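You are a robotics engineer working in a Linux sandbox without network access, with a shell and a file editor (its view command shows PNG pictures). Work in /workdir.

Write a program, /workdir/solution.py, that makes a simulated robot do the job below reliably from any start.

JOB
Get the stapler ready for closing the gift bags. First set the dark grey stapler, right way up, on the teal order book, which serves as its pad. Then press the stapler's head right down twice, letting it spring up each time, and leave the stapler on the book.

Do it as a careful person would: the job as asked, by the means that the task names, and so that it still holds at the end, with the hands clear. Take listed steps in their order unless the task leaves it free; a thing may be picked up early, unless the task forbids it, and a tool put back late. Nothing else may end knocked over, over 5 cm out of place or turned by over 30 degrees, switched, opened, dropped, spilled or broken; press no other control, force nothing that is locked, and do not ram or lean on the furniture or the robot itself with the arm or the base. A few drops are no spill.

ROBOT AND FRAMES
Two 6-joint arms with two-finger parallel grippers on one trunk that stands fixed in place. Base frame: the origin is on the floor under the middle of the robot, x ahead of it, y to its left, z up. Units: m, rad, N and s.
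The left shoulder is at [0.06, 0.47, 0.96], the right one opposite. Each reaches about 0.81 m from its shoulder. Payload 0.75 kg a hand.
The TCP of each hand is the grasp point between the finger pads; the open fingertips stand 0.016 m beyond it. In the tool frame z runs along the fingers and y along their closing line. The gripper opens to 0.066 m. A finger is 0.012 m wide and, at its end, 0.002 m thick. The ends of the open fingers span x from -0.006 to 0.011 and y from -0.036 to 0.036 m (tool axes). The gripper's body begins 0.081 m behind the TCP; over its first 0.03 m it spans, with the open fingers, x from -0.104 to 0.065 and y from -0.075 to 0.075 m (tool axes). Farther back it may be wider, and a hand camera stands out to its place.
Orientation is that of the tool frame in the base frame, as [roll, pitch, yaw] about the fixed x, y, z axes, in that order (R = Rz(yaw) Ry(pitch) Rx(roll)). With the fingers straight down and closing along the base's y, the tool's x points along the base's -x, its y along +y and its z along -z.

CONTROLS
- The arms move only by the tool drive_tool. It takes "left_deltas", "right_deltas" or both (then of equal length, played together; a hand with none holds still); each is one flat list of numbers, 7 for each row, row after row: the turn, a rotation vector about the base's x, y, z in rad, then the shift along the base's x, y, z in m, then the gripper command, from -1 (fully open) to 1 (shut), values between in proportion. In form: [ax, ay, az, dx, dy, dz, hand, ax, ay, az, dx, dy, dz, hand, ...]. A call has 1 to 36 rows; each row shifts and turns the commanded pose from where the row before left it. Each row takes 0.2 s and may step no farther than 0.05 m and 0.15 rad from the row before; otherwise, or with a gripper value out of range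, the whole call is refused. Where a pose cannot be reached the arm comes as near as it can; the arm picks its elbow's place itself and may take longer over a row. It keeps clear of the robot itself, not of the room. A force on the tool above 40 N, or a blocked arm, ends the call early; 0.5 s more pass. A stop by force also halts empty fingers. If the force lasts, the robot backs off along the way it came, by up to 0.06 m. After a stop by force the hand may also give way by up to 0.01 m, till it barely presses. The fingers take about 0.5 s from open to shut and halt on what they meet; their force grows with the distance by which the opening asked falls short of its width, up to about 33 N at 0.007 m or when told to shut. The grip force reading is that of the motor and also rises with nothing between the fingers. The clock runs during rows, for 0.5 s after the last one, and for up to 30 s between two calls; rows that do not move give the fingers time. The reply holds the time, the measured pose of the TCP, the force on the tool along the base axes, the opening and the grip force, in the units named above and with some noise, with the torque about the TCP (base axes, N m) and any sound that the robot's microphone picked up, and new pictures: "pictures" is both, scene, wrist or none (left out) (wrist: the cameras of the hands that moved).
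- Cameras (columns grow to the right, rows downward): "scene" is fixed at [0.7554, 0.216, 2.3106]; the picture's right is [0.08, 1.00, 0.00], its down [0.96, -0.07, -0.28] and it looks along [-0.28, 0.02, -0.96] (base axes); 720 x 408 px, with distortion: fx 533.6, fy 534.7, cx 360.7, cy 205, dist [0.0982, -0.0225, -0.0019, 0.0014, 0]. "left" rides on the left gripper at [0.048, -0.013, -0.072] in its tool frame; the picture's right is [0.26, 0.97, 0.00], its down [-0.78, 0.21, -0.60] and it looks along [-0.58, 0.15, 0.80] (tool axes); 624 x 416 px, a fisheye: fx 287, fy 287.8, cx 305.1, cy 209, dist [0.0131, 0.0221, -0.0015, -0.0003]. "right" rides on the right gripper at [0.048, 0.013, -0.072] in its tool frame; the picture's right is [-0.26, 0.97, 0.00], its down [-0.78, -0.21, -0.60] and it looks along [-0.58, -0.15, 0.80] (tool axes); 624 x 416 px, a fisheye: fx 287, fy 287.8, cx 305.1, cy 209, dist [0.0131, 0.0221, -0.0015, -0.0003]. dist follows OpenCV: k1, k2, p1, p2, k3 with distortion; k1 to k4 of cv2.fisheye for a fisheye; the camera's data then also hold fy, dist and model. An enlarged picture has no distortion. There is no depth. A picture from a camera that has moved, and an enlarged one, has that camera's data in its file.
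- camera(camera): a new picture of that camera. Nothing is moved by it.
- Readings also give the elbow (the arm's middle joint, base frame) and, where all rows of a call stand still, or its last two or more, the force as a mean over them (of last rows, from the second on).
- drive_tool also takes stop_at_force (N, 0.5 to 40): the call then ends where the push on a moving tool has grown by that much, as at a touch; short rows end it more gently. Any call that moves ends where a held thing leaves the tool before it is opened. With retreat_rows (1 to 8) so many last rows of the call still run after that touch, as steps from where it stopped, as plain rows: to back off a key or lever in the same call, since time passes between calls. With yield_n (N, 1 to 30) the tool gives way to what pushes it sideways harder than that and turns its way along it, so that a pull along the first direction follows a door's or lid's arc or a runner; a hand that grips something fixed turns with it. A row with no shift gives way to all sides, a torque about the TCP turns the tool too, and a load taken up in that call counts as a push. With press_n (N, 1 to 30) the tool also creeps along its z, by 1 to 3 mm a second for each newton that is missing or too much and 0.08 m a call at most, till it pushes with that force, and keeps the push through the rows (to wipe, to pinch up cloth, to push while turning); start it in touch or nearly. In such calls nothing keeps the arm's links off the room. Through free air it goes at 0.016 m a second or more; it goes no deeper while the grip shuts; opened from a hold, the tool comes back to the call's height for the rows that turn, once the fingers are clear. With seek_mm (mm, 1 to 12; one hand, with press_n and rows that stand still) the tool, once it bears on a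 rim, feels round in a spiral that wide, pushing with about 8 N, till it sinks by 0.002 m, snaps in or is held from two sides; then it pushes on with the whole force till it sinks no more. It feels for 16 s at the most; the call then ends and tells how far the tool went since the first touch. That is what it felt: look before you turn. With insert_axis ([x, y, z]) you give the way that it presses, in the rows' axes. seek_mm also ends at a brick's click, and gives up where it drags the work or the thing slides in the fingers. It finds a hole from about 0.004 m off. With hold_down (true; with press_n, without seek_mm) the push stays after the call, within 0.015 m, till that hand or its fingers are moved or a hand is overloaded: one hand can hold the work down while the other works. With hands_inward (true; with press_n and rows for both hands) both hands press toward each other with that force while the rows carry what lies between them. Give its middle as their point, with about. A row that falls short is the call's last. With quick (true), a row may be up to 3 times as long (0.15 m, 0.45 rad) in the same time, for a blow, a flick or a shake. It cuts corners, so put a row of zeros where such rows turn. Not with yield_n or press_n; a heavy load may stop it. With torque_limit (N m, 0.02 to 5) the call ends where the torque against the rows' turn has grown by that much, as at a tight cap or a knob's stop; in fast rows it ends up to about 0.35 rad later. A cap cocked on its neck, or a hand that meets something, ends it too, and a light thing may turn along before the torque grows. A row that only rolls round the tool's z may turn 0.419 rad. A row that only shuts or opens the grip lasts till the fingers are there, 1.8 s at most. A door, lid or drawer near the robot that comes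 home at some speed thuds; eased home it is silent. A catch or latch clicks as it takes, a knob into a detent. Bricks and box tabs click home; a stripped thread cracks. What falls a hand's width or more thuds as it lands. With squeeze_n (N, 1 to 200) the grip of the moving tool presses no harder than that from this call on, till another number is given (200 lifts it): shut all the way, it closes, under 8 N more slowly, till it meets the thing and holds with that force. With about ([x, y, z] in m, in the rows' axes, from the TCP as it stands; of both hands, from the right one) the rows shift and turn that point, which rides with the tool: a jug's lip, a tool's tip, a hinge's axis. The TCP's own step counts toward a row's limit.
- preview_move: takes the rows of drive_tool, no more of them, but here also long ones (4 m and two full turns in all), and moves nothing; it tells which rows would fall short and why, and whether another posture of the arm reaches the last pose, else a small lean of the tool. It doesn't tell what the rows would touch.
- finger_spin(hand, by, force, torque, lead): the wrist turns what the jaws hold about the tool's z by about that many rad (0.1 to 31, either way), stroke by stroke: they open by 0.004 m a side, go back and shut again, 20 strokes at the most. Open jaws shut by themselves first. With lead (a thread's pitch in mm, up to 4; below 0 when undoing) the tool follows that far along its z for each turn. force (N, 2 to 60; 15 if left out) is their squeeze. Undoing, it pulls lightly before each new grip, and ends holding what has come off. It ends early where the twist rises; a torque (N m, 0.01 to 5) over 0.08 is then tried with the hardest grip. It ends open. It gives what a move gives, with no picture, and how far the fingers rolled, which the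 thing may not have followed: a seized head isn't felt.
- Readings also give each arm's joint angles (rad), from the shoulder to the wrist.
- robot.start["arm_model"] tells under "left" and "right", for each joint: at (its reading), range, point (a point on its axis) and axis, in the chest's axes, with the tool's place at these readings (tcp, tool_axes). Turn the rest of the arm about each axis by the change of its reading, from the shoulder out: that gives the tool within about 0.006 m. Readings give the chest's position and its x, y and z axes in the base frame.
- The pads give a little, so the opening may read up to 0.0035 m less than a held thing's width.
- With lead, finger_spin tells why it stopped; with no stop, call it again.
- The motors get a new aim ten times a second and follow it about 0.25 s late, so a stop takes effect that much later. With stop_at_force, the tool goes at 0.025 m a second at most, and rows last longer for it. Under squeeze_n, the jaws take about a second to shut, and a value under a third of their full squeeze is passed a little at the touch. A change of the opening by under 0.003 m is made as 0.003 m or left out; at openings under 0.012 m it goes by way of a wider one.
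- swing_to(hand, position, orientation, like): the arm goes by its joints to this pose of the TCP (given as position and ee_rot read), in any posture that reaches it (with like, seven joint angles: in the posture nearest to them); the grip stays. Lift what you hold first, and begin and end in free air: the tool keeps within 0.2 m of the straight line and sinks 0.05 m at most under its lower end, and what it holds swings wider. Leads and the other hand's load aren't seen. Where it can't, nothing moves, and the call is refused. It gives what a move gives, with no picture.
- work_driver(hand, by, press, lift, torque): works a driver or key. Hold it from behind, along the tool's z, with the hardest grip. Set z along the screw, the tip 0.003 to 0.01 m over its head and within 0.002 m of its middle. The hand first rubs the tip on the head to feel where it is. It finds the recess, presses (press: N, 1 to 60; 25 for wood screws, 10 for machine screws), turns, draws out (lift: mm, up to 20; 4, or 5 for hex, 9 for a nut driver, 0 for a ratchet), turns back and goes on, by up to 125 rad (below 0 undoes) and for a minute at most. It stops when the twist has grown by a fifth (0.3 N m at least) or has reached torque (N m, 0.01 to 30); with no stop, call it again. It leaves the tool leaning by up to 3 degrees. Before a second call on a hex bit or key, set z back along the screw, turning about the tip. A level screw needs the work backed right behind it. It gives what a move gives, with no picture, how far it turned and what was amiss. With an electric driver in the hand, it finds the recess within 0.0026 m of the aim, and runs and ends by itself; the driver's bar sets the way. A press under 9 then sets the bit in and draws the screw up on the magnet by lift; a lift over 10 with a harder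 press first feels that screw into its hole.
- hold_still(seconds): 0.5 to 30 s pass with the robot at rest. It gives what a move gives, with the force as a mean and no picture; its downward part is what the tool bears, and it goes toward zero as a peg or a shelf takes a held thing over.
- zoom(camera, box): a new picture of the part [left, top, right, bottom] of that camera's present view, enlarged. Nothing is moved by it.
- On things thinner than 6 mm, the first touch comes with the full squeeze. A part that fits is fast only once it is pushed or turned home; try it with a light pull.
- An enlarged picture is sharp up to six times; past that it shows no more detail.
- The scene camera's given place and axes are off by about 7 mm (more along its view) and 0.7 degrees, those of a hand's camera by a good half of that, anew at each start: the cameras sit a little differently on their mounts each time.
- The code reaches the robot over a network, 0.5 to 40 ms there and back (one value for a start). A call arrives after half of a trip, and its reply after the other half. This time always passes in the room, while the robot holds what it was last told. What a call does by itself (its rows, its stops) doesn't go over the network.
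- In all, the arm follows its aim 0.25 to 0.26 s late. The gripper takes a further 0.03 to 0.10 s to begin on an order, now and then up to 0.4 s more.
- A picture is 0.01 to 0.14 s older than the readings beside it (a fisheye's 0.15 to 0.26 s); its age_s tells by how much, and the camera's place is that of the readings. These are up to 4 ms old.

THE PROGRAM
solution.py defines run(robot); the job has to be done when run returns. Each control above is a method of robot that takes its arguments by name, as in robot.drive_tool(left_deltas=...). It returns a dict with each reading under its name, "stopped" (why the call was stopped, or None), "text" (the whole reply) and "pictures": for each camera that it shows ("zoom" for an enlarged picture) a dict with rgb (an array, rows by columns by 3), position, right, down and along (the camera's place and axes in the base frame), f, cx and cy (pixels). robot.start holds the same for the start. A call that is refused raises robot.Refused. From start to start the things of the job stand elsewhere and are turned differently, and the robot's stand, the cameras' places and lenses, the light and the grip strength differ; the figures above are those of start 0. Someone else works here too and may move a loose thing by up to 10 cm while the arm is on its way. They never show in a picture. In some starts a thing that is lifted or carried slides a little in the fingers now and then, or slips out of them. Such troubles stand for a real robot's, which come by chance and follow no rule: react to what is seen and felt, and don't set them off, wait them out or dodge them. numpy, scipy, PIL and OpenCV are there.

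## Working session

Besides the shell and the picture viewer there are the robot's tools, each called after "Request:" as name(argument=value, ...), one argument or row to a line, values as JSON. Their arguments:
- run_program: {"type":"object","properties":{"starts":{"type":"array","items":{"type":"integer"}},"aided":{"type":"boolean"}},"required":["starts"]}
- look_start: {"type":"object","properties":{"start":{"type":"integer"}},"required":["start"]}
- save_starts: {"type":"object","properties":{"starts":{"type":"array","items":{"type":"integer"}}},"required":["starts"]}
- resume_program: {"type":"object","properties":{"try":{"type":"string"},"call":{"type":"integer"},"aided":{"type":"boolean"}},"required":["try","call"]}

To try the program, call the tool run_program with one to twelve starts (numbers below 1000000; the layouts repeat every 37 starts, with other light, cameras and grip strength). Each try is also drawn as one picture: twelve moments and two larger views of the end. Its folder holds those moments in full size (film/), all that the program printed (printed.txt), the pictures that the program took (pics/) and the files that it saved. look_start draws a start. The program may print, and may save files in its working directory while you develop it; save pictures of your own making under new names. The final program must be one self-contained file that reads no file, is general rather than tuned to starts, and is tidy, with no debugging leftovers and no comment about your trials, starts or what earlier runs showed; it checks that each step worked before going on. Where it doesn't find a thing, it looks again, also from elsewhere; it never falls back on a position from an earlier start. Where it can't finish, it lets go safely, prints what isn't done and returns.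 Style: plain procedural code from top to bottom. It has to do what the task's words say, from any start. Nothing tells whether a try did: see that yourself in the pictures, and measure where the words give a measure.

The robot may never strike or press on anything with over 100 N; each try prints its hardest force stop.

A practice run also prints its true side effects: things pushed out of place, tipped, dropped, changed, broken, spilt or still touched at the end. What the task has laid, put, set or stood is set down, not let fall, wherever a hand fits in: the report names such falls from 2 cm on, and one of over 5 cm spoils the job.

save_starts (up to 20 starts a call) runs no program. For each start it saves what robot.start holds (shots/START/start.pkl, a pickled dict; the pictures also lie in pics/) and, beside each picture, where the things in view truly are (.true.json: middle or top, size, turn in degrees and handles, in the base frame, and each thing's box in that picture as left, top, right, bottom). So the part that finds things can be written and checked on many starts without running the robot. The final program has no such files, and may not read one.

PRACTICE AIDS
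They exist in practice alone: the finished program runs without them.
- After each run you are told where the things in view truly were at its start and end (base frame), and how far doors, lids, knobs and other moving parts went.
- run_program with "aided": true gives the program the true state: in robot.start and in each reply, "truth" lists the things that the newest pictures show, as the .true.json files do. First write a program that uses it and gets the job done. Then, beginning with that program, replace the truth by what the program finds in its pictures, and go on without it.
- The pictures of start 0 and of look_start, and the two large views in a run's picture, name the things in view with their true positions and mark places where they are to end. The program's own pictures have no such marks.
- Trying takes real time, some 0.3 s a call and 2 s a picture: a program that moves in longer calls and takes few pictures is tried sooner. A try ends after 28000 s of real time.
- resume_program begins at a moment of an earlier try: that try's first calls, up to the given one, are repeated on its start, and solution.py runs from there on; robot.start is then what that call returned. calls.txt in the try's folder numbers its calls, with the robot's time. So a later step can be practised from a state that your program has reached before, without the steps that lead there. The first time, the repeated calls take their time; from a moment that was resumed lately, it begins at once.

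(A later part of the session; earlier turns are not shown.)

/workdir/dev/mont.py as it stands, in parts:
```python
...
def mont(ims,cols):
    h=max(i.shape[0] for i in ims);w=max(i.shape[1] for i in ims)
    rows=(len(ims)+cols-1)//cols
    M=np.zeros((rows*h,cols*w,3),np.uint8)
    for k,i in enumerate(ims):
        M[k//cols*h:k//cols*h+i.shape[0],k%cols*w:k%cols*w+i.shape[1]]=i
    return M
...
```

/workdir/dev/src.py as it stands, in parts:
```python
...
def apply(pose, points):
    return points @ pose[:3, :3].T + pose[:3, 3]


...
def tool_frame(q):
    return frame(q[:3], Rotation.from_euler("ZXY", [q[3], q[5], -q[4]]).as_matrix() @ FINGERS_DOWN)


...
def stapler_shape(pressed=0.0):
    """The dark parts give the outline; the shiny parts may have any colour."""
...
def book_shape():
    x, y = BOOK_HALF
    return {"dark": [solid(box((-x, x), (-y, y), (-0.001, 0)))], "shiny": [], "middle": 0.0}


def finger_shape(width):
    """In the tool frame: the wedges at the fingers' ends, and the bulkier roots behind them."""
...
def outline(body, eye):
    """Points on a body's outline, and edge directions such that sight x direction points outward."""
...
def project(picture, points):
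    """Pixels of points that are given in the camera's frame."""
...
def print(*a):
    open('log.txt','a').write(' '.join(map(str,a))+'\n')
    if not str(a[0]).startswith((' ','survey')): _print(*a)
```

```bash
cd /workdir; sed -n 328,585p dev/src.py
```

```text
def shoulder_to_wrist(rig, hand, q, standoff=0.0):
    return q[..., :3] - (WRIST + standoff) * finger_axis(q) - rig["shoulder"][hand]


def stretch(rig, hand, q, standoff=0.0):
    return np.linalg.norm(shoulder_to_wrist(rig, hand, q, standoff), axis=-1)


def bearing(rig, hand, point):
    offset = point[..., :2] - rig["shoulder"][hand][:2]
    return np.arctan2(offset[..., 1], offset[..., 0])


def facing(rig, hand, point, heading):
    """The same heading, counted from the arm's own direction so that the wrist never winds up."""
    outward = bearing(rig, hand, point)
    return outward + wrap(heading - outward)


def pulled_in(rig, hand, q):
    """The pose, shifted level towards the shoulder if the arm cannot stretch that far."""
    arm = shoulder_to_wrist(rig, hand, q)
    excess = np.hypot(*arm[:2]) - np.sqrt(max(FULL_STRETCH ** 2 - arm[2] ** 2, 0.01))
    return q - np.array([*unit(arm[:2]), 0, 0, 0, 0]) * max(excess, 0)


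def tilted_to_reach(rig, hand, q, leans, most_roll, standoff=0.0, limit=EASY_STRETCH):
    """The pose, drawn back along the fingers by standoff and tilted just enough to be in reach."""
    changes = np.array([(0, 0, 0, 0, lean - q[4], roll) for lean in [q[4], *leans]
                        for roll in np.linspace(-most_roll, most_roll, 41)])
    excess = np.maximum(stretch(rig, hand, q + changes - rig["bias"][hand], standoff) - limit, 0)
    best = q + changes[np.argmin(np.hypot(changes[:, 4], 1.3 * changes[:, 5]) + 30 * excess)]
    best[:3] -= standoff * finger_axis(best)
    return best


def drive(rig, hand, goal, step=0.035, pause=0):
    """Take the commanded pose straight to the goal. False if the arm stopped on the way."""
    start = rig["command"][hand]
    change = goal - start
    count = int(np.ceil(max(np.linalg.norm(change[:3]) / step, np.abs(change[3:]).sum() / (3.5 * step), 1)))
    path = [start] + [pulled_in(rig, hand, start + change * (i + 1) / count) for i in range(count)]
    path += path[-1:] * pause
    while len(path) > 1:
        part, path = path[:37], path[36:]
        rows = []
        for a, b in zip(part, part[1:]):
            turn = Rotation.from_matrix(tool_frame(b)[:3, :3] @ tool_frame(a)[:3, :3].T).as_rotvec()
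            rows += [*turn, *(b - a)[:3], rig["grip"][hand]]
        rig["reply"] = rig["robot"].drive_tool(**{hand + "_deltas": [float(x) for x in rows]}, pictures="none")
        rig["command"][hand] = part[-1]
        dbg_move(rig, hand)  #DBG
        if rig["reply"]["stopped"] or "out of reach" in rig["reply"]["text"]:
            rig["command"][hand] = reading(rig, hand)
            return False
    return True


def travel(rig, hand, target):
    """A long move through free air to a true pose."""
    for _ in range(3):
        if drive(rig, hand, target - rig["bias"][hand], pause=1):
            return True
    return False


def settle(rig, hand, target, tolerance=0.003, tries=4, step=0.02):
    """Bring the hand to a true pose; the command leads by as much as the soft joints trail."""
    aim = pulled_in(rig, hand, target - rig["bias"][hand])
    most_lead = np.array([0.015, 0.015, 0.025, 0.06, 0.06, 0.06])
    for _ in range(tries):
        lead = np.clip(rig["command"][hand] - reading(rig, hand), -most_lead, most_lead)
        drive(rig, hand, aim + lead, step)
        error = aim - reading(rig, hand)
        if np.abs(error[:3]).max() < tolerance and np.abs(error[3:]).max() < 0.03:
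            return True
    return False


def set_grip(rig, hand, grip):
    rig["grip"][hand] = grip
    drive(rig, hand, rig["command"][hand], pause=4)
    return rig["reply"][hand + "_grip_width"]


def back_off(rig, hand):
    """Draw the hand back along its fingers and up, clear of everything on the counter."""
    q = where(rig, hand)
    if q[2] < COUNTER + 0.11:
        q[:3] += np.array([0, 0, 0.01]) - 0.05 * finger_axis(q)
        settle(rig, hand, q, tolerance=0.008, tries=3)
        q[2] = max(q[2], COUNTER + 0.13)
        travel(rig, hand, q)


def park(rig, hand, outward=0.0):
    """Put the open hand beside the work, where it hides nothing from the scene camera."""
    back_off(rig, hand)
    rig["grip"][hand], rig["bias"][hand] = OPEN, np.zeros(6)
    x, y, _ = rig["shoulder"][hand]
    spot = np.array([x + 0.21, y + np.sign(y) * (0.04 + outward), COUNTER + 0.21, 0, 0, 0])
    if np.abs(reading(rig, hand) - spot).max() > 0.04:
        travel(rig, hand, spot)


# ---------------------------------------------------------------- looking

def find_mount(rig, hand, picture):
    """Measure where the hand camera sits from the open fingertips that it sees."""
    view = make_view(picture)
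    tool = tool_frame(reading(rig, hand))
    fingers = finger_shape(rig["reply"][hand + "_grip_width"])
    spread = np.array([0.005, 0.005, 0.005, 0.001, 0.001, 0.001])
    seen, share, _ = fit(view, "grey", fingers, tool, tool[:3, 3], spread, (30, 24, 16, 10, 6, 3))
    if share > rig["mount_share"][hand]:
        rig["mount"][hand] = np.linalg.inv(seen if share > 0.6 else tool) @ view["camera"]
        rig["mount_share"][hand] = share


def hand_view(rig, hand):
    """A new picture from the hand camera, placed at the hand's true pose, without the fingers."""
    reply = rig["robot"].camera(camera=hand)
    picture = reply["pictures"][hand]
    if rig["grip"][hand] == OPEN and rig["mount_share"][hand] < 0.9:
        find_mount(rig, hand, picture)
    view, tool = make_view(picture), tool_frame(where(rig, hand))
    view["camera"] = tool @ rig["mount"][hand]
    hide(view, finger_shape(rig["reply"][hand + "_grip_width"]), tool, ("grey", "teal"), 4)
    dbg_keep(rig, hand, reply, view)  #DBG
    return view


def locate(view, image, shape, guess, pivot, spread, span):
    """Search near the guess, then fit. Returns what fit does."""
    turns = np.radians([-8, -4, 0, 4, 8])
    start = search(view, image, shape, guess, span, turns, 0.002)[0]
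    start = search(view, image, shape, start, 0.01, turns / 2, 0.002)[0]
    return fit(view, image, shape, start, pivot, spread)


def correct_hand(rig, hand, thing, seen):
    """Given where a thing is and where the hand camera saw it, say where the hand truly is."""
    believed = where(rig, hand)
    true = tool_vector(thing @ np.linalg.inv(seen) @ tool_frame(believed), believed[3])
    rig["bias"][hand] += true - believed
    return true - believed


def first_sight(rig, hand, stapler):
    """Find the stapler from the hand, with either end as its nose. Returns its pose, or None."""
    view, spread = hand_view(rig, hand), np.array([0.02, 0.02, 0.012, 0.06, 0.06, 0.08])
    ways = [stapler, stapler @ turned((0, 0, np.pi))]
    fits = [locate(view, "grey", stapler_shape(), way, where(rig, hand)[:3], spread, 0.045) for way in ways]
    best = int(fits[1][1] > fits[0][1] + 0.03)
    seen, share, count = fits[best]
    dbg_fit(rig, "first", ways[best], fits[best], stapler_shape(), fits[1 - best][1])  #DBG
    if share < 0.75 or count < 100:
        return None
    correct_hand(rig, hand, ways[best], seen)
    return ways[best]


def still_there(rig, hand, stapler):
    """Whether the stapler is seen where it is expected; if so, the hand's pose is refined by it."""
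    view, spread = hand_view(rig, hand), np.array([0.004, 0.004, 0.003, 0.015, 0.015, 0.03])
    seen, share, count = fit(view, "grey", stapler_shape(), stapler, where(rig, hand)[:3], spread)
    dbg_fit(rig, "again", stapler, (seen, share, count), stapler_shape())  #DBG
    if share < 0.7 or count < 40 or np.linalg.norm(seen[:3, 3] - stapler[:3, 3]) > 0.015:
        return False
    correct_hand(rig, hand, stapler, seen)
    return True


def close_view(rig, view, point):
    """An enlarged scene picture round a point."""
    picture = view["picture"]
    local = apply(np.linalg.inv(view["camera"]), point)
    centre, half = project(picture, local), 0.125 * picture["f"] / local[2]
    size = np.array(picture["rgb"].shape[1::-1])
    corner = np.clip(centre - half, 0, size - 2 * half)
    reply = rig["robot"].zoom(camera="scene", box=[int(x) for x in (*corner, *(corner + 2 * half))])
    zoomed = make_view(reply["pictures"]["zoom"])
    dbg_keep(rig, "zoom", reply, zoomed)  #DBG
    return zoomed


def find_in_scene(rig, view, image, shape, height_at, ends, hidden=None):
    """The level pose of a thing anywhere on the working part of the counter, or None."""
    spread = np.array([0.02, 0.02, 0.006, 0.02, 0.02, 0.1])
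    middle = level(0.5, 0, height_at(np.array([0.5, 0, COUNTER])), 0)
    for rough in search(view, image, shape, middle, 0.42, np.radians(np.arange(0, 180, 10)), 0.004, 3):
        rough[2, 3] = height_at(rough[:3, 3])
        zoomed = close_view(rig, view, rough[:3, 3])
        fits = [locate(zoomed, image, shape, rough @ turned((0, 0, end)), rough[:3, 3], spread, 0.025)
                for end in ends]
        seen, share, count = max(fits, key=lambda result: result[1])
        dbg_fit(rig, "scene " + image, rough, (seen, share, count), shape, min(f[1] for f in fits))  #DBG
        if share > 0.65 and count > 130:
            return level(*seen[:2, 3], height_at(seen[:3, 3]), heading_of(seen))
    return None


def book_margin(book, points):
    """How far inside the book's edges all the points lie; negative if some stick out."""
    return (BOOK_HALF - np.abs(apply(np.linalg.inv(book), points)[..., :2])).min()


def survey(rig, outward):
    """Park both hands and find the stapler and the book. Returns them with the scene view."""
    for hand in HANDS:
        park(rig, hand, outward)
    reply = rig["robot"].camera(camera="scene")
    view = make_view(reply["pictures"]["scene"])
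    dbg_keep(rig, "scene", reply, view)  #DBG
    book = find_in_scene(rig, view, "teal", book_shape(), lambda point: COUNTER + BOOK_THICK, [0])
    if book is None:
        return None, None, view
    stapler = find_in_scene(rig, view, "grey", stapler_shape(),
                            lambda point: COUNTER + BOOK_THICK * (book_margin(book, point) > 0), [0, np.pi])
    return stapler, book, view


def free_spots(view, stapler):
    """Poses (x, y, z, heading) at which the stapler could stand on bare counter between the arms."""
    cell, centre = 0.004, np.array([0.48, 0.05, COUNTER])
    ground = floor_grid(centre, 0.32, cell)
    light = sample(view, "bare", apply(np.linalg.inv(view["camera"]), ground))
    local = np.abs(apply(np.linalg.inv(stapler), ground))
    bare = (np.nan_to_num(light) > 0.62) | ((local[..., 0] < 0.085) & (local[..., 1] < 0.04))
    bare = cv2.morphologyEx(bare.astype(np.uint8), cv2.MORPH_CLOSE, np.ones((3, 3)))
    room = cv2.distanceTransform(np.pad(bare, 1), cv2.DIST_L2, 5)[1:-1, 1:-1] * cell
    spots = np.array([(centre[0] + x, centre[1] + y, COUNTER, heading)
                      for x in np.arange(-0.2, 0.2, 0.0125) for y in np.arange(-0.2, 0.2, 0.0125)
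                      for heading in np.radians(np.arange(0, 360, 15))])
    along = np.column_stack([np.cos(spots[:, 3]), np.sin(spots[:, 3])])
    spine = spots[:, None, :2] + along[:, None] * np.linspace(-0.06, 0.06, 5)[:, None]
    index = np.round((spine - ground[0, 0, :2]) / cell).astype(int)
    return spots[room[index[..., 0], index[..., 1]].min(axis=1) > 0.036]


# ---------------------------------------------------------------- planning

def grasp_pose(spots, grasp):
    """Hand poses that hold the head of staplers at spots (x, y, z, heading).

    A grasp is (turn, lean, back): the hand's heading against the stapler's, its lean, and how far
    behind the stapler's middle, as the hand sees it, the fingers close.
    """
    turn, lean, back = grasp
    heading = spots[..., 3] + turn
    height = 0.034 - 0.13 * back * np.cos(turn)
    return np.stack([spots[..., 0] - back * np.cos(heading), spots[..., 1] - back * np.sin(heading),
                     spots[..., 2] + height, heading, lean + 0 * heading, 0 * heading], axis=-1)


def effort(rig, hand, spots, grasp, most_roll):
    """How awkward it is for a hand to hold the stapler in this way just over each spot."""
    q = grasp_pose(spots, grasp) + np.array([0, 0, 0.02, 0, 0, 0])
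```

```bash
cd /workdir; cat runs/007_start33/moves.txt | sed -n 1,200p; cat runs/007_start33/printed.txt; cat dev/m.py dev/mont.py dev/build.py
```

```text
2.7 left cmd [ 0.27  0.51  1.13  0.   -0.    0.  ] err [ 0.2  0.7 -2.3  0.1 -0.9 -0.7] F [6.6, -0.7, -3.2] w 0.0659 str 0.427
6.2 right cmd [ 0.27 -0.51  1.13  0.    0.    0.  ] err [-0.8 -4.1  5.7 -0.2 -0.4  1.3] F [0.6, 1.0, -6.7] w 0.0659 str 0.433
10.1 left cmd [ 0.318  0.205  1.039 -0.609  0.611  0.   ] err [-3.7  1.9  8.1 -0.2  0.4 -0.7] F [0.9, 1.0, 7.6] w 0.0659 str 0.355
12.0 left cmd [ 0.355  0.179  0.998 -0.639  0.629  0.058] err [-5.   4.7  0.8 -0.5 -0.6 -0.6] F [-8.6, 8.1, -1.3] w 0.0659 str 0.356
12.8 left cmd [ 0.356  0.177  1.005 -0.634  0.647  0.055] err [-2.4  4.4 -0.3 -0.8 -0.6 -0.3] F [-6.2, 10.5, -4.7] w 0.0659 str 0.360
13.8 left cmd [ 0.376  0.159  0.982 -0.634  0.653  0.051] err [-4.1  4.7 -0.1 -0.8 -0.8 -0.4] F [-10.3, 9.0, -1.6] w 0.0659 str 0.369
14.8 left cmd [ 0.391  0.148  0.954 -0.637  0.643  0.049] err [-5.3  4.4 -0.2 -0.7 -0.3 -0.3] F [-10.2, 9.7, 0.9] w 0.0659 str 0.372
17.0 left cmd [ 0.391  0.148  0.954 -0.637  0.643  0.049] err [-3.1  4.  -0.7 -0.6 -0.4 -0.5] F [-8.6, 11.0, -0.1] w 0.0275 str 0.373
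17.9 left cmd [ 0.391  0.148  0.98  -0.637  0.643  0.049] err [ -2.5   3.3 -17.9  -0.7  -2.3  -0.1] F [-1.3, 0.4, -13.0] w 0.0275 str 0.384
18.9 left cmd [ 0.39   0.148  0.997 -0.635  0.676  0.042] err [ -1.4   3.2 -17.9  -0.7  -2.6   0. ] F [2.6, -1.7, -11.0] w 0.0277 str 0.387
20.2 left cmd [ 0.395  0.106  0.995 -0.505  0.634  0.056] err [-3.7  4.2 -2.4 -0.4 -0.5 -0.1] F [-9.7, 14.2, -4.9] w 0.0277 str 0.430
21.5 left cmd [ 0.403  0.064  0.978 -0.38   0.556  0.072] err [-3.8  5.7 -3.6 -0.5 -0.7  0.1] F [-9.5, 16.5, -5.9] w 0.0277 str 0.480
22.8 left cmd [ 0.408  0.02   0.978 -0.249  0.516  0.083] err [-1.5  4.9 -2.4 -0.6 -0.2  0.1] F [-10.7, 21.2, -5.9] w 0.0277 str 0.534
24.0 left cmd [ 0.411 -0.021  0.975 -0.117  0.466  0.096] err [-0.2  3.8 -4.2 -0.8 -0.1  0.4] F [-15.2, 30.2, -9.3] w 0.0277 str 0.589
25.4 left cmd [ 0.412 -0.023  0.98  -0.074  0.401  0.002] err [-3.5  1.1 -6.4 -0.8 -0.3  0.7] F [-16.9, 30.0, -9.9] w 0.0275 str 0.592
26.1 left cmd [ 0.413 -0.022  0.975 -0.074  0.401  0.002] err [-3.1  0.4 -5.8 -0.7 -0.4  0.6] F [7.9, -14.5, 7.3] w 0.0275 str 0.591
26.9 left cmd [ 0.414 -0.021  0.97  -0.074  0.401  0.002] err [-3.5 -0.8 -2.7 -0.9 -0.1  0.3] F [12.7, -27.1, 14.5] w 0.0275 str 0.589
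27.6 left cmd [ 0.415 -0.02   0.965 -0.074  0.401  0.002] err [-4.  -2.3  1.8 -1.2  0.2 -0. ] F [12.3, -24.8, 17.6] w 0.0275 str 0.588
28.3 left cmd [ 0.415 -0.018  0.96  -0.074  0.401  0.002] err [-4.1 -4.2  5.9 -1.5  0.5 -0.4] F [11.7, -25.3, 18.6] w 0.0275 str 0.586
29.0 left cmd [ 0.415 -0.017  0.955 -0.074  0.401  0.002] err [-4.5 -5.6 11.  -1.6  0.9 -0.9] F [11.7, -24.8, 19.7] w 0.0275 str 0.584
29.8 left cmd [ 0.415 -0.017  0.966 -0.074  0.401  0.002] err [-3.4 -0.5 -0.3 -0.7  0.2  0.1] F [-15.7, 26.4, -6.0] w 0.0275 str 0.585
31.5 left cmd [ 0.415 -0.017  0.966 -0.074  0.401  0.002] err [-2.4  0.4 -0.6 -0.5  0.1 -0. ] F [-1.1, 1.5, 2.7] w 0.0659 str 0.585
32.7 left cmd [ 0.397 -0.014  1.023 -0.074  0.401  0.002] err [ -0.5  -1.2 -16.    0.   -0.7   0.8] F [-7.5, 14.8, -10.6] w 0.0659 str 0.595
33.4 left cmd [ 0.395 -0.012  1.038 -0.084  0.415 -0.013] err [  0.8  -2.  -26.7  -0.1  -1.4   2.1] F [2.2, -4.8, -6.4] w 0.0659 str 0.596
34.1 left cmd [ 0.393 -0.011  1.047 -0.081  0.427 -0.036] err [  1.5  -1.6 -24.1  -0.4  -1.1   2.2] F [15.7, -30.5, 7.7] w 0.0659 str 0.594
35.0 left cmd [ 3.910e-01 -7.000e-03  1.049e+00 -8.300e-02  4.030e-01  1.000e-03] err [  0.4   0.1 -16.6   0.   -0.6   1. ] F [-7.6, 14.5, -10.0] w 0.0659 str 0.596
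39.0 left cmd [0.27 0.51 1.13 0.   0.   0.  ] err [-2.8 -2.1 -3.9  0.1 -1.  -1. ] F [0.3, -2.2, -9.6] w 0.0659 str 0.424
46.7 right cmd [ 0.455 -0.04   1.056  3.057 -0.3   -0.33 ] err [-2.4 -2.7  3.5 -0.8  1.4  2.3] F [-14.6, -15.7, -7.9] w 0.0659 str 0.578
48.4 right cmd [ 0.458 -0.019  1.015  3.064 -0.345 -0.332] err [ 1.2 -3.4  8.1 -0.5  1.6  1.8] F [2.6, 1.4, 6.0] w 0.0659 str 0.573
49.1 right cmd [ 0.455 -0.019  1.011  3.059 -0.35  -0.324] err [ 1.4 -1.3  5.2 -0.5  1.4  1.9] F [-8.8, -12.5, -3.5] w 0.0659 str 0.570
51.1 right cmd [ 0.455 -0.019  1.011  3.059 -0.35  -0.324] err [ 1.  -1.1  4.7 -0.4  1.4  2. ] F [-4.4, -5.0, 0.9] w 0.0 str 0.570
52.0 right cmd [ 0.454 -0.022  0.998  3.048 -0.317 -0.305] err [ 0.5  0.5  8.4 -0.5  1.   1.3] F [0.3, 1.0, 4.0] w 0.0 str 0.568
52.7 right cmd [ 0.455 -0.023  0.994  3.05  -0.309 -0.292] err [-0.7 -0.1  7.1 -0.6  1.   1.3] F [-4.0, -3.2, 0.8] w 0.0 str 0.568
53.5 right cmd [ 0.457 -0.025  0.988  3.041 -0.328 -0.264] err [-0.2 -1.2  9.5 -0.2  0.9  1.1] F [-2.1, -2.8, 4.5] w 0.0 str 0.568
54.2 right cmd [ 0.456 -0.023  0.986  3.035 -0.326 -0.26 ] err [ 0.4 -2.3 11.9 -0.2  0.8  0.9] F [-12.6, -15.7, 0.3] w 0.0 str 0.568
54.9 right cmd [ 0.456 -0.022  0.983  3.034 -0.326 -0.256] err [ 1.  -3.4 14.1 -0.3  0.7  0.9] F [-3.5, -5.7, 7.0] w 0.0 str 0.569
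55.6 right cmd [ 0.455 -0.021  0.981  3.036 -0.323 -0.256] err [ 1.6 -4.4 16.2 -0.4  0.5  0.9] F [-7.6, -10.8, 6.3] w 0.0 str 0.569
56.4 right cmd [ 0.455 -0.021  0.974  3.036 -0.323 -0.256] err [ 3.1 -3.2 20.7 -0.5  0.1  0.6] F [4.7, 3.5, 16.2] w 0.0 str 0.568
57.1 right cmd [ 0.454 -0.022  0.967  3.036 -0.323 -0.256] err [ 5.  -2.4 24.3 -0.3 -0.5  0.2] F [10.6, 10.2, 20.3] w 0.0 str 0.565
57.9 right cmd [ 0.452 -0.023  0.96   3.036 -0.323 -0.256] err [ 6.9 -2.3 30.2 -0.2 -1.  -0.5] F [11.6, 11.2, 22.7] w 0.0 str 0.561
58.7 right cmd [ 0.451 -0.023  0.953  3.036 -0.323 -0.256] err [ 9.1 -2.2 35.1 -0.2 -1.4 -1.1] F [13.8, 12.4, 24.8] w 0.0 str 0.558
59.5 right cmd [ 0.449 -0.023  0.946  3.036 -0.323 -0.256] err [11.3 -2.1 40.1 -0.2 -2.  -1.5] F [15.1, 12.7, 27.2] w 0.0 str 0.555
60.2 right cmd [ 0.446 -0.023  0.939  3.036 -0.323 -0.256] err [13.3 -2.6 45.8 -0.1 -2.6 -2.1] F [18.6, 16.1, 28.6] w 0.0 str 0.551
61.8 right cmd [ 0.455 -0.021  0.993  3.036 -0.323 -0.256] err [ 0.5 -2.6  4.7 -0.6  1.1  1.6] F [-14.8, -18.4, -5.6] w 0.0 str 0.573
62.7 right cmd [ 0.456 -0.023  1.009  3.042 -0.3   -0.329] err [-0.6  2.4 -2.3 -0.5  1.5  2.2] F [12.6, 18.9, 11.7] w 0.0657 str 0.571
63.5 right cmd [ 0.457 -0.028  1.016  3.04  -0.307 -0.34 ] err [-1.4  3.4 -9.1 -0.6  2.   2.8] F [14.6, 19.7, 8.6] w 0.0657 str 0.569
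64.2 right cmd [ 0.458 -0.029  1.023  3.041 -0.316 -0.349] err [ -0.7   2.3 -15.8  -0.9   2.5   3.4] F [6.2, 8.6, -0.9] w 0.0659 str 0.569
64.9 right cmd [ 0.457 -0.028  1.03   3.046 -0.325 -0.359] err [  0.4   0.8 -22.1  -1.1   3.    3.9] F [1.7, 1.6, -7.0] w 0.0659 str 0.569
66.1 right cmd [ 0.44  -0.043  1.084  3.046 -0.325 -0.35 ] err [  5.1   1.3 -18.7  -1.4   2.6   3.5] F [0.9, 0.1, -7.9] w 0.0659 str 0.578
67.2 right cmd [ 0.44  -0.042  1.062  3.026 -0.272 -0.29 ] err [ 0.9 -1.5  3.9 -0.7  1.4  2. ] F [-16.4, -19.1, -10.3] w 0.0659 str 0.584
74.0 right cmd [ 0.27 -0.51  1.13  0.   -0.    0.  ] err [ 2.3 -2.4  8.5  0.2 -0.2  1.5] F [11.2, -0.2, 6.3] w 0.0659 str 0.437
78.9 right cmd [ 0.329 -0.021  1.048 -0.232  0.611  0.   ] err [-1.1 -1.4  5.   0.7  0.1  0.1] F [-6.4, -21.1, -7.4] w 0.0659 str 0.559
80.9 right cmd [ 0.367 -0.035  1.002 -0.25   0.596 -0.009] err [-2.1 -1.6 10.   0.8  0.5  0.7] F [0.7, 3.6, 5.4] w 0.0659 str 0.544
81.6 right cmd [ 0.368 -0.035  0.997 -0.253  0.589 -0.02 ] err [-2.2 -2.   5.9  0.7  0.7  0.3] F [-7.4, -16.4, -2.5] w 0.0659 str 0.544
82.3 right cmd [ 0.368 -0.034  1.001 -0.251  0.585 -0.013] err [-2.3 -1.6  2.6  0.7  0.7  0.2] F [-6.7, -17.2, -5.6] w 0.0659 str 0.544
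83.3 right cmd [ 0.393 -0.042  0.978 -0.253  0.586 -0.01 ] err [-2.7 -1.7  9.3  0.6  0.4  0.7] F [0.6, 1.8, 4.8] w 0.0659 str 0.540
84.0 right cmd [ 0.393 -0.042  0.971 -0.252  0.592 -0.02 ] err [-2.1 -1.1  6.7  0.7  0.   0.5] F [-2.4, -6.2, 0.5] w 0.0659 str 0.540
85.1 right cmd [ 0.406 -0.045  0.949 -0.256  0.596 -0.034] err [-4.4 -1.8  9.9  0.6  0.1  0.7] F [-0.8, 2.7, 5.8] w 0.0659 str 0.536
85.9 right cmd [ 0.411 -0.046  0.945 -0.263  0.593 -0.049] err [-4.4 -2.3  5.5  0.6  0.2  0.6] F [-9.5, -16.5, -2.5] w 0.0659 str 0.538
86.6 right cmd [ 0.411 -0.045  0.95  -0.264  0.591 -0.047] err [-3.2 -2.   5.8  0.7  0.4  0.4] F [-10.0, -17.8, -2.6] w 0.0659 str 0.540
88.6 right cmd [ 0.411 -0.045  0.95  -0.264  0.591 -0.047] err [-3.1 -2.1  6.3  0.8  0.4  0.2] F [-3.0, -2.6, 2.1] w 0.0281 str 0.541
89.3 right cmd [ 0.411 -0.045  0.967 -0.264  0.591 -0.047] err [-3.3 -2.3 -3.2  0.8  0.2 -0.5] F [-6.7, -13.0, -5.3] w 0.0281 str 0.545
90.1 right cmd [ 0.411 -0.045  0.976 -0.263  0.595 -0.035] err [-3.2 -0.7 -4.1  0.9 -0.2 -0.8] F [-8.0, -13.5, -7.2] w 0.0281 str 0.549
91.3 right cmd [ 0.407 -0.016  0.978 -0.093  0.611 -0.025] err [-2.6 -5.1 -0.7  0.1 -0.3 -0.6] F [-7.7, -15.4, 0.0] w 0.0283 str 0.550
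92.2 right cmd [ 0.407 -0.012  0.975 -0.079  0.611 -0.029] err [-1.3 -5.3  1.5 -0.1 -0.2 -0.3] F [-8.9, -18.8, -0.1] w 0.0283 str 0.552
93.0 right cmd [ 0.406 -0.012  0.97  -0.079  0.611 -0.029] err [-0.7 -2.8  6.2  0.4 -0.   0.3] F [0.6, -1.0, 5.5] w 0.0283 str 0.552
93.7 right cmd [ 0.405 -0.013  0.965 -0.079  0.611 -0.029] err [ 0.5 -1.1 10.5  0.3  0.8  0.6] F [6.8, 15.8, 13.4] w 0.0283 str 0.550
94.5 right cmd [ 0.404 -0.014  0.96  -0.079  0.611 -0.029] err [ 1.5 -0.  15.4  0.6  1.2  0.9] F [7.1, 16.8, 15.2] w 0.0283 str 0.548
95.2 right cmd [ 0.404 -0.014  0.975 -0.079  0.611 -0.029] err [-0.6 -2.2  0.1  0.4  0.5  0.2] F [-2.1, -5.7, 0.0] w 0.0283 str 0.548
98.2 right cmd [ 0.404 -0.014  0.975 -0.079  0.611 -0.029] err [-0.9 -2.3  0.2  0.5  0.5  0.1] F [-0.2, -1.2, -0.2] w 0.0659 str 0.548
99.3 right cmd [ 0.375 -0.012  1.025 -0.079  0.611 -0.029] err [  1.    0.8 -16.5   0.4  -0.4  -1.6] F [0.2, 0.8, -6.4] w 0.0659 str 0.560
100.0 right cmd [ 3.730e-01 -1.500e-02  1.042e+00 -7.700e-02  6.270e-01  1.000e-03] err [  0.4   2.9 -13.6   0.5  -0.6  -1.8] F [9.8, 23.0, 5.1] w 0.0659 str 0.560
101.0 right cmd [ 0.374 -0.015  1.049 -0.07   0.62  -0.027] err [-0.7  1.2 -2.7  0.6  0.  -0.4] F [-4.9, -13.6, -7.8] w 0.0659 str 0.566
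104.7 right cmd [ 0.27 -0.51  1.13  0.    0.    0.  ] err [-3.  -1.1  6.7 -0.1  0.2  1.3] F [-7.0, 3.1, -10.1] w 0.0659 str 0.432
112.5 right cmd [ 0.449 -0.031  1.055  3.082 -0.36  -0.3  ] err [-1.7 -0.5  3.9 -0.8  1.5  2.4] F [-16.3, -17.4, -8.6] w 0.0659 str 0.580
114.3 right cmd [ 0.454 -0.015  1.014  3.087 -0.407 -0.305] err [ 0.6 -0.9  7.6 -0.7  1.3  1.8] F [2.6, 1.6, 6.4] w 0.0659 str 0.570
116.3 right cmd [ 0.454 -0.015  1.014  3.087 -0.407 -0.305] err [ 0.3 -0.1  3.4 -0.8  1.4  2. ] F [-1.8, -3.5, 1.6] w 0.0 str 0.570
117.2 right cmd [ 0.454 -0.016  0.994  3.075 -0.328 -0.312] err [-1.6  1.8  7.5 -0.6  0.9  1.7] F [-4.6, -5.2, 1.1] w 0.0 str 0.569
118.0 right cmd [ 0.456 -0.017  0.99   3.073 -0.32  -0.307] err [-2.4  3.1  7.7 -0.6  1.   1.4] F [3.4, 6.6, 8.8] w 0.0 str 0.569
118.8 right cmd [ 0.457 -0.019  0.987  3.058 -0.333 -0.292] err [-1.5  2.5 10.1 -0.3  1.2  1.2] F [-5.3, -5.5, 2.0] w 0.0 str 0.569
119.6 right cmd [ 0.456 -0.019  0.985  3.052 -0.335 -0.287] err [-0.6  2.1 12.4 -0.1  1.1  1.1] F [-4.1, -4.9, 5.2] w 0.0 str 0.569
120.3 right cmd [ 0.455 -0.019  0.982  3.049 -0.334 -0.285] err [ 0.8  1.6 13.3 -0.2  0.6  1. ] F [9.3, 11.1, 14.9] w 0.0 str 0.568
121.0 right cmd [ 0.455 -0.019  0.975  3.049 -0.334 -0.285] err [ 1.4  1.6 18.2 -0.1  0.2  0.7] F [10.5, 14.5, 17.0] w 0.0 str 0.566
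121.8 right cmd [ 0.455 -0.019  0.968  3.049 -0.334 -0.285] err [ 2.3  1.  23.3 -0.  -0.2  0.4] F [9.5, 11.0, 19.5] w 0.0 str 0.563
122.6 right cmd [ 0.454 -0.018  0.961  3.049 -0.334 -0.285] err [ 3.5  0.6 28.6  0.  -0.6 -0.2] F [9.9, 9.5, 21.4] w 0.0 str 0.561
123.3 right cmd [ 0.453 -0.018  0.954  3.049 -0.334 -0.285] err [ 5.1  0.2 33.6  0.1 -1.  -0.5] F [8.2, 8.4, 24.0] w 0.0 str 0.559
124.1 right cmd [ 0.451 -0.017  0.947  3.049 -0.334 -0.285] err [ 6.9 -0.4 38.7  0.1 -1.4 -0.9] F [8.5, 8.2, 26.2] w 0.0 str 0.556
124.9 right cmd [ 0.45  -0.017  0.94   3.049 -0.334 -0.285] err [ 9.6 -0.1 43.   0.1 -1.8 -1.3] F [9.1, 7.8, 30.3] w 0.0 str 0.555
125.7 right cmd [ 0.447 -0.017  0.933  3.049 -0.334 -0.285] err [12.4  0.1 48.2  0.2 -2.3 -1.8] F [12.5, 10.3, 31.5] w 0.0 str 0.552
127.4 right cmd [ 0.455 -0.019  0.994  3.049 -0.334 -0.285] err [-1.5  0.7  2.7 -0.5  1.3  1.8] F [-15.1, -18.4, -7.2] w 0.0 str 0.570
128.6 right cmd [ 0.437 -0.032  1.049  3.049 -0.334 -0.285] err [  4.4   1.8 -18.7  -1.2   2.6   3.8] F [1.9, 1.7, -7.4] w 0.0 str 0.577
129.5 right cmd [ 0.431 -0.033  1.07   3.061 -0.356 -0.313] err [  4.6   3.  -18.2  -1.2   2.8   3.9] F [0.8, 0.0, -7.2] w 0.0 str 0.577
130.6 right cmd [ 0.435 -0.031  1.052  3.04  -0.31  -0.253] err [-0.2  1.   5.5 -0.4  1.1  1.9] F [-15.7, -18.9, -10.7] w 0.0 str 0.585
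137.4 right cmd [ 0.27 -0.51  1.13  0.    0.    0.  ] err [ 4.6  0.3  6.7  0.3 -0.2  1.3] F [8.9, 0.2, 4.7] w 0.0655 str 0.436
Done: the stapler stands on the book and its head was pressed twice.
import sys,cv2
sys.path.insert(0,'dev')
from mont import mont
cols=int(sys.argv[1]);ims=[]
for f in sys.argv[2:]:
    im=cv2.imread(f);cv2.putText(im,'/'.join(f.split('/')[-3::2]),(5,15),0,0.5,(0,255,255),1);ims.append(im)
cv2.imwrite('dev/v.png',mont(ims,cols))
import pickle,numpy as np,cv2,sys
def mont(ims,cols):
    h=max(i.shape[0] for i in ims);w=max(i.shape[1] for i in ims)
    rows=(len(ims)+cols-1)//cols
    M=np.zeros((rows*h,cols*w,3),np.uint8)
    for k,i in enumerate(ims):
        M[k//cols*h:k//cols*h+i.shape[0],k%cols*w:k%cols*w+i.shape[1]]=i
    return M
if __name__=='__main__':
    for n,rg in enumerate([range(0,9),range(9,18),range(18,27),range(27,37)]):
        ims=[]
        for s in rg:
            d=pickle.load(open(f'shots/{s}/start.pkl','rb'))
            im=d['pictures']['scene']['rgb'][:,:,::-1].copy()
            cv2.putText(im,str(s),(5,25),0,0.9,(0,255,255),2);ims.append(im)
            print(s,im.shape,d['pictures']['scene']['f'],d['pictures']['right']['rgb'].shape,d['pictures']['right']['f'],d['pictures']['right']['model'],d['left_position'],d['right_position'])
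        cv2.imwrite(f'dev/m{n}.png',mont(ims,3))
import sys
s=open('dev/src.py').read()
if 'final' in sys.argv:
    s=s[:s.index('#DBG_REST')]
    s=''.join(l for l in s.splitlines(True) if '#DBG' not in l)
open('solution.py','w').write(s)
compile(s,'solution.py','exec')
```

View /workdir/runs/007_start33/film.png

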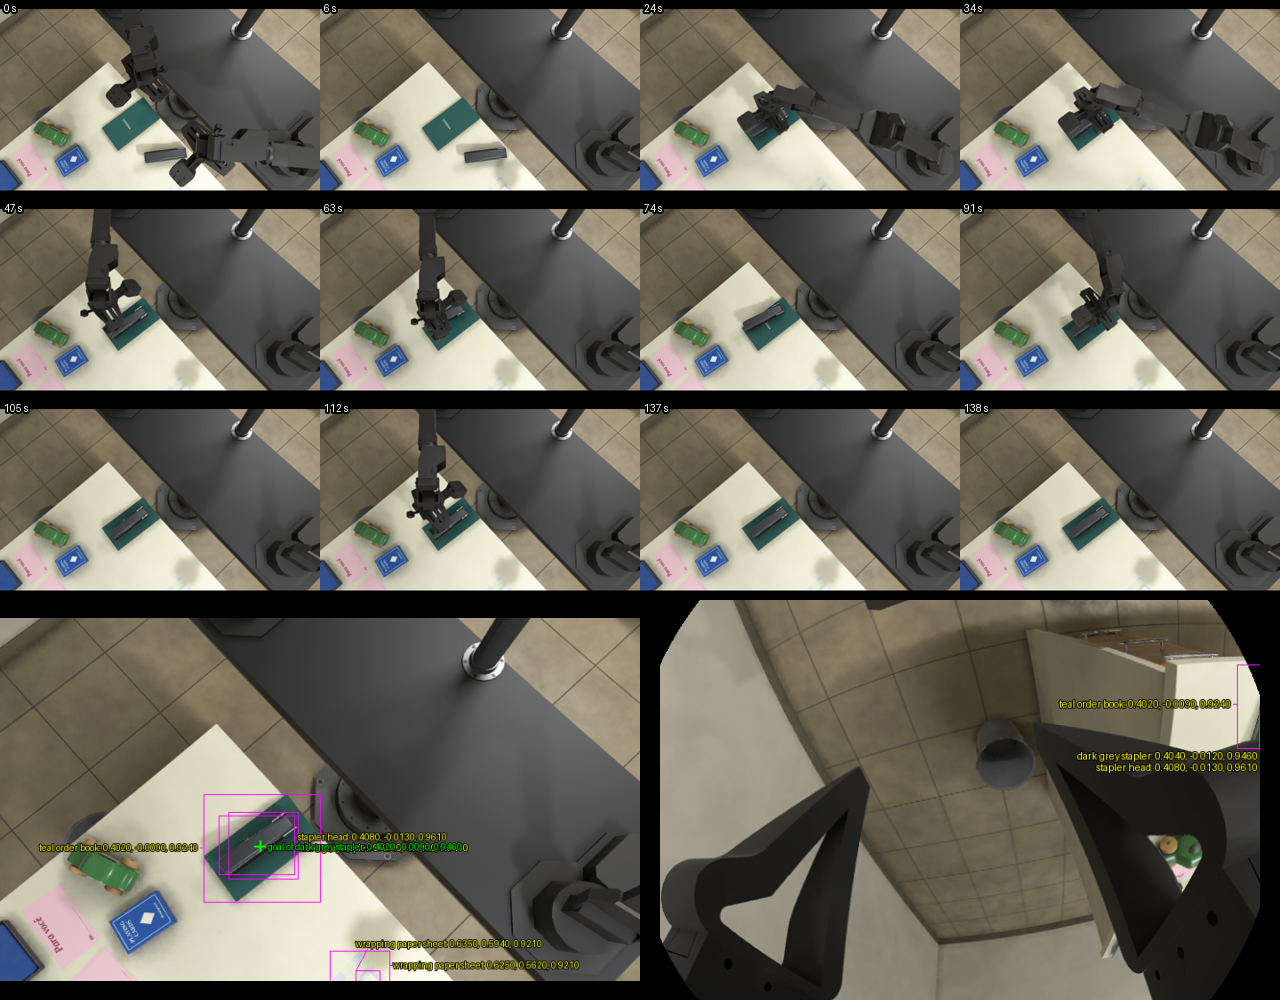

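```bash
cd /workdir; ls runs/007_start33/pics | head -80 | tr '\n' ' '; sed -n 305,330p dev/src.py; python3 - <<'E'
import pickle
d=pickle.load(open('runs/007_start33/v022.pkl','rb'))
print(d['reply']['text']); print(d['truth'])
E
```

```text
000_left.json 000_left.png 000_right.json 000_right.png 000_scene.json 000_scene.png 004_scene.json 004_scene.png 005_zoom.json 005_zoom.png 006_zoom.json 006_zoom.png 008_left.json 008_left.png 012_left.json 012_left.png 014_left.json 014_left.png 016_left.json 016_left.png 021_left.json 021_left.png 027_left.json 027_left.png 034_left.json 034_left.png 044_scene.json 044_scene.png 045_zoom.json 045_zoom.png 046_zoom.json 046_zoom.png 049_right.json 049_right.png 052_right.json 052_right.png 057_right.json 057_right.png 063_right.json 063_right.png 066_right.json 066_right.png 068_right.json 068_right.png 070_right.json 070_right.png 072_right.json 072_right.png 074_right.json 074_right.png 081_right.json 081_right.png 086_scene.json 086_scene.png 087_zoom.json 087_zoom.png 088_zoom.json 088_zoom.png 090_right.json 090_right.png 095_right.json 095_right.png 098_right.json 098_right.png 100_right.json 100_right.png 104_right.json 104_right.png 108_right.json 108_right.png 111_right.json 111_right.png 116_right.json 116_right.png 125_scene.json 125_scene.png 126_zoom.json 126_zoom.png 127_zoom.json 127_zoom.png 

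# ---------------------------------------------------------------- moving the arms

def reading(rig, hand):
    reply = rig["reply"]
    rotation = Rotation.from_euler("xyz", reply[hand + "_ee_rot"]).as_matrix()
    return tool_vector(frame(reply[hand + "_position"], rotation), rig["command"][hand][3])


def where(rig, hand):
    """The hand's true pose, as far as the pictures have told it."""
    return reading(rig, hand) + rig["bias"][hand]


def finger_axis(q):
    heading, lean, roll = q[..., 3], q[..., 4], q[..., 5]
    ahead, aside = np.sin(lean), np.cos(lean) * np.sin(roll)
    return np.stack([ahead * np.cos(heading) - aside * np.sin(heading),
                     ahead * np.sin(heading) + aside * np.cos(heading),
                     -np.cos(lean) * np.cos(roll)], axis=-1)


def shoulder_to_wrist(rig, hand, q, standoff=0.0):
    return q[..., :3] - (WRIST + standoff) * finger_axis(q) - rig["shoulder"][hand]

time: 60.2
left_position: [0.2669, 0.5084, 1.1301]
left_ee_rot: [-3.126, -0.007, -3.138]
left_contact_force: [2.5, 0.7, -0.5]
left_wrist_torque: [0.04, -0.09, 0.03]
left_grip_width: 0.0659
left_finger_force: 0.0
left_joint angles: [-0.199, -0.456, 0.0, 1.777, 0.016, 1.831, -0.192]
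left_elbow: [-0.0169, 0.455, 1.2559]
right_position: [0.4597, -0.0261, 0.9848]
right_ee_rot: [-2.829, -0.352, -0.218]
right_contact_force: [18.6, 16.1, 28.6]
right_wrist_torque: [-0.2, 0.13, -0.04]
right_grip_width: 0.0
right_finger_force: 25.6
right_joint angles: [0.89, 0.572, 0.0, 1.054, -0.18, 1.079, -2.04]
right_elbow: [0.194, -0.3052, 1.1802]
right joints allow a turn about the tool's z of: [5.061, -0.873]
chest position: [-0.0001, -0.0, 0.9601]
chest axes: [[1.0, 0.0, 0.0002], [0.0, 1.0, -0.0001], [-0.0002, 0.0001, 1.0]]
[{'name': 'dark grey stapler', 'centre': [0.408, -0.013, 0.946], 'size': [0.038, 0.15, 0.035], 'yaw': 85.0, 'tilt': 0, 'foot_top_z': [0.929, 0.964]}, {'name': 'teal order book', 'centre': [0.402, -0.009, 0.924], 'size': [0.102, 0.19, 0.009], 'yaw': -95.0, 'tilt': 0, 'foot_top_z': [0.92, 0.929]}, {'name': 'stapler head', 'centre': [0.413, -0.013, 0.955], 'moves': 'turns', 'axis': [0.09, 1.0, 0.0], 'pivot': [0.348, -0.008, 0.948], 'now': 5.8, 'shut_open': [0.0, 8.0]}, {'name': 'pack of cards', 'centre': [0.64, -0.05, 0.929], 'size': [0.066, 0.092, 0.019], 'yaw': -98.0, 'tilt': 0, 'foot_top_z': [0.92, 0.939]}, {'name': 'toy car', 'centre': [0.63, -0.17, 0.951], 'size': [0.125, 0.062, 0.062], 'yaw': -70.0, 'tilt': 0, 'foot_top_z': [0.92, 0.982]}, {'name': 'gift card', 'centre': [0.75, 0.0, 0.92], 'size': [0.127, 0.076, 0.001], 'yaw': -86.0, 'tilt': 0, 'foot_top_z': [0.92, 0.921]}, {'name': 'gift card', 'centre': [0.75, -0.145, 0.92], 'size': [0.127, 0.076, 0.001], 'yaw': -93.0, 'tilt': 0, 'foot_top_z': [0.92, 0.921]}, {'name': 'coin', 'centre': [0.776, 0.12, 0.921], 'size': [0.024, 0.024, 0.002], 'yaw': -10.0, 'tilt': 0, 'foot_top_z': [0.92, 0.922]}, {'name': 'coin', 'centre': [0.8, 0.16, 0.921], 'size': [0.024, 0.024, 0.002], 'yaw': -90.0, 'tilt': 0,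 'foot_top_z': [0.92, 0.922]}, {'name': 'coin', 'centre': [0.815, 0.14, 0.921], 'size': [0.024, 0.024, 0.002], 'yaw': -50.0, 'tilt': 0, 'foot_top_z': [0.92, 0.922]}, {'name': 'wrapping paper sheet', 'centre': [0.625, 0.562, 0.921], 'corners': [[0.875, 0.26, 0.92], [0.855, 0.88, 0.921], [0.375, 0.864, 0.92], [0.396, 0.244, 0.92]], 'top_z': 0.921, 'own_corners': [[0.375, 0.864, 0.92], [0.396, 0.244, 0.92], [0.875, 0.26, 0.92], [0.855, 0.88, 0.921]], 'lies_open': 1.0}, {'name': 'rubber stamp', 'centre': [0.88, -0.03, 0.959], 'size': [0.062, 0.032, 0.078], 'yaw': -80.0, 'tilt': 0, 'foot_top_z': [0.92, 0.998], 'handles': [[0.88, -0.03, 0.981]]}, {'name': 'wrapping paper sheet', 'centre': [0.606, 0.663, 0.92], 'corners': [[0.879, 0.882, 0.92], [0.404, 0.949, 0.92], [0.333, 0.444, 0.923], [0.808, 0.377, 0.92]], 'top_z': 0.923, 'own_corners': [[0.404, 0.949, 0.92], [0.333, 0.444, 0.923], [0.808, 0.377, 0.92], [0.879, 0.882, 0.92]], 'lies_open': 1.0}, {'name': 'wrapping paper sheet', 'centre': [0.635, 0.594, 0.921], 'corners': [[0.886, 0.294, 0.92], [0.863, 0.913, 0.921], [0.383, 0.895, 0.92], [0.407, 0.276, 0.925]], 'top_z': 0.925, 'own_corners': [[0.383, 0.895, 0.92], [0.407, 0.276, 0.925], [0.886, 0.294, 0.92], [0.863, 0.913, 0.921]], 'lies_open': 1.0}, {'name': 'ink pad', 'centre': [0.88, -0.16, 0.928], 'size': [0.11, 0.144, 0.016], 'yaw': -90.0, 'tilt': 0, 'foot_top_z': [0.92, 0.937]}]
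```

```bash
cd /workdir; cat > dev/ov.py <<'E'
import sys,pickle,cv2,numpy as np,builtins
sys.path.insert(0,'dev')
import src
from mont import mont
def draw(im,pic,cam,shape,pose,col):
    T=np.linalg.inv(cam)@pose; eye=np.linalg.inv(T)[:3,3]
    for b in shape['dark']:
        p,_=src.outline(b,eye)
        for u,v in src.project(pic,src.apply(T,p)):
            if abs(u)<3000 and abs(v)<3000: cv2.circle(im,(int(round(u)),int(round(v))),1,col,-1)
def show(f,gamma=0.7):
    d=pickle.load(open(f,'rb')); pic=d['picture']
    im=(255*(pic['rgb'][:,:,::-1]/255.)**gamma).astype(np.uint8).copy()
    for tag,g,s,sh,n,*rest in d.get('fits',[]):
        shape=rest[0] if rest else src.book_shape() if ('book' in tag or 'teal' in tag) else src.stapler_shape()
        draw(im,pic,d['camera'],shape,g,(0,0,255)); draw(im,pic,d['camera'],shape,s,(0,255,0))
    if 'where' in d:
        draw(im,pic,d['camera'],src.finger_shape(d['reply'][d['tag']+'_grip_width']),src.tool_frame(d['where']),(255,255,0))
    cv2.putText(im,f.split('/')[-2][4:]+' '+f.split('/')[-1][:4]+' t%.0f'%d['reply']['time'],(5,15),0,0.5,(0,255,255),1)
    return im
if __name__=='__main__':
    cols=int(sys.argv[1]); ims=[]; run=None
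    for a in sys.argv[2:]:
        if '/' in a or '_' in a: run=a if '/' in a else 'runs/'+a
        else:
            im=show('%s/v%03d.pkl'%(run,int(a)))
            s=min(624/im.shape[1],416/im.shape[0],1.0)
            ims.append(cv2.resize(im,None,fx=s,fy=s,interpolation=cv2.INTER_AREA))
    cv2.imwrite('dev/v.png',mont(ims,cols))
E
python3 dev/ov.py 2 007_start33 15 16 22 8 9 33
```

```text
(no output)
```

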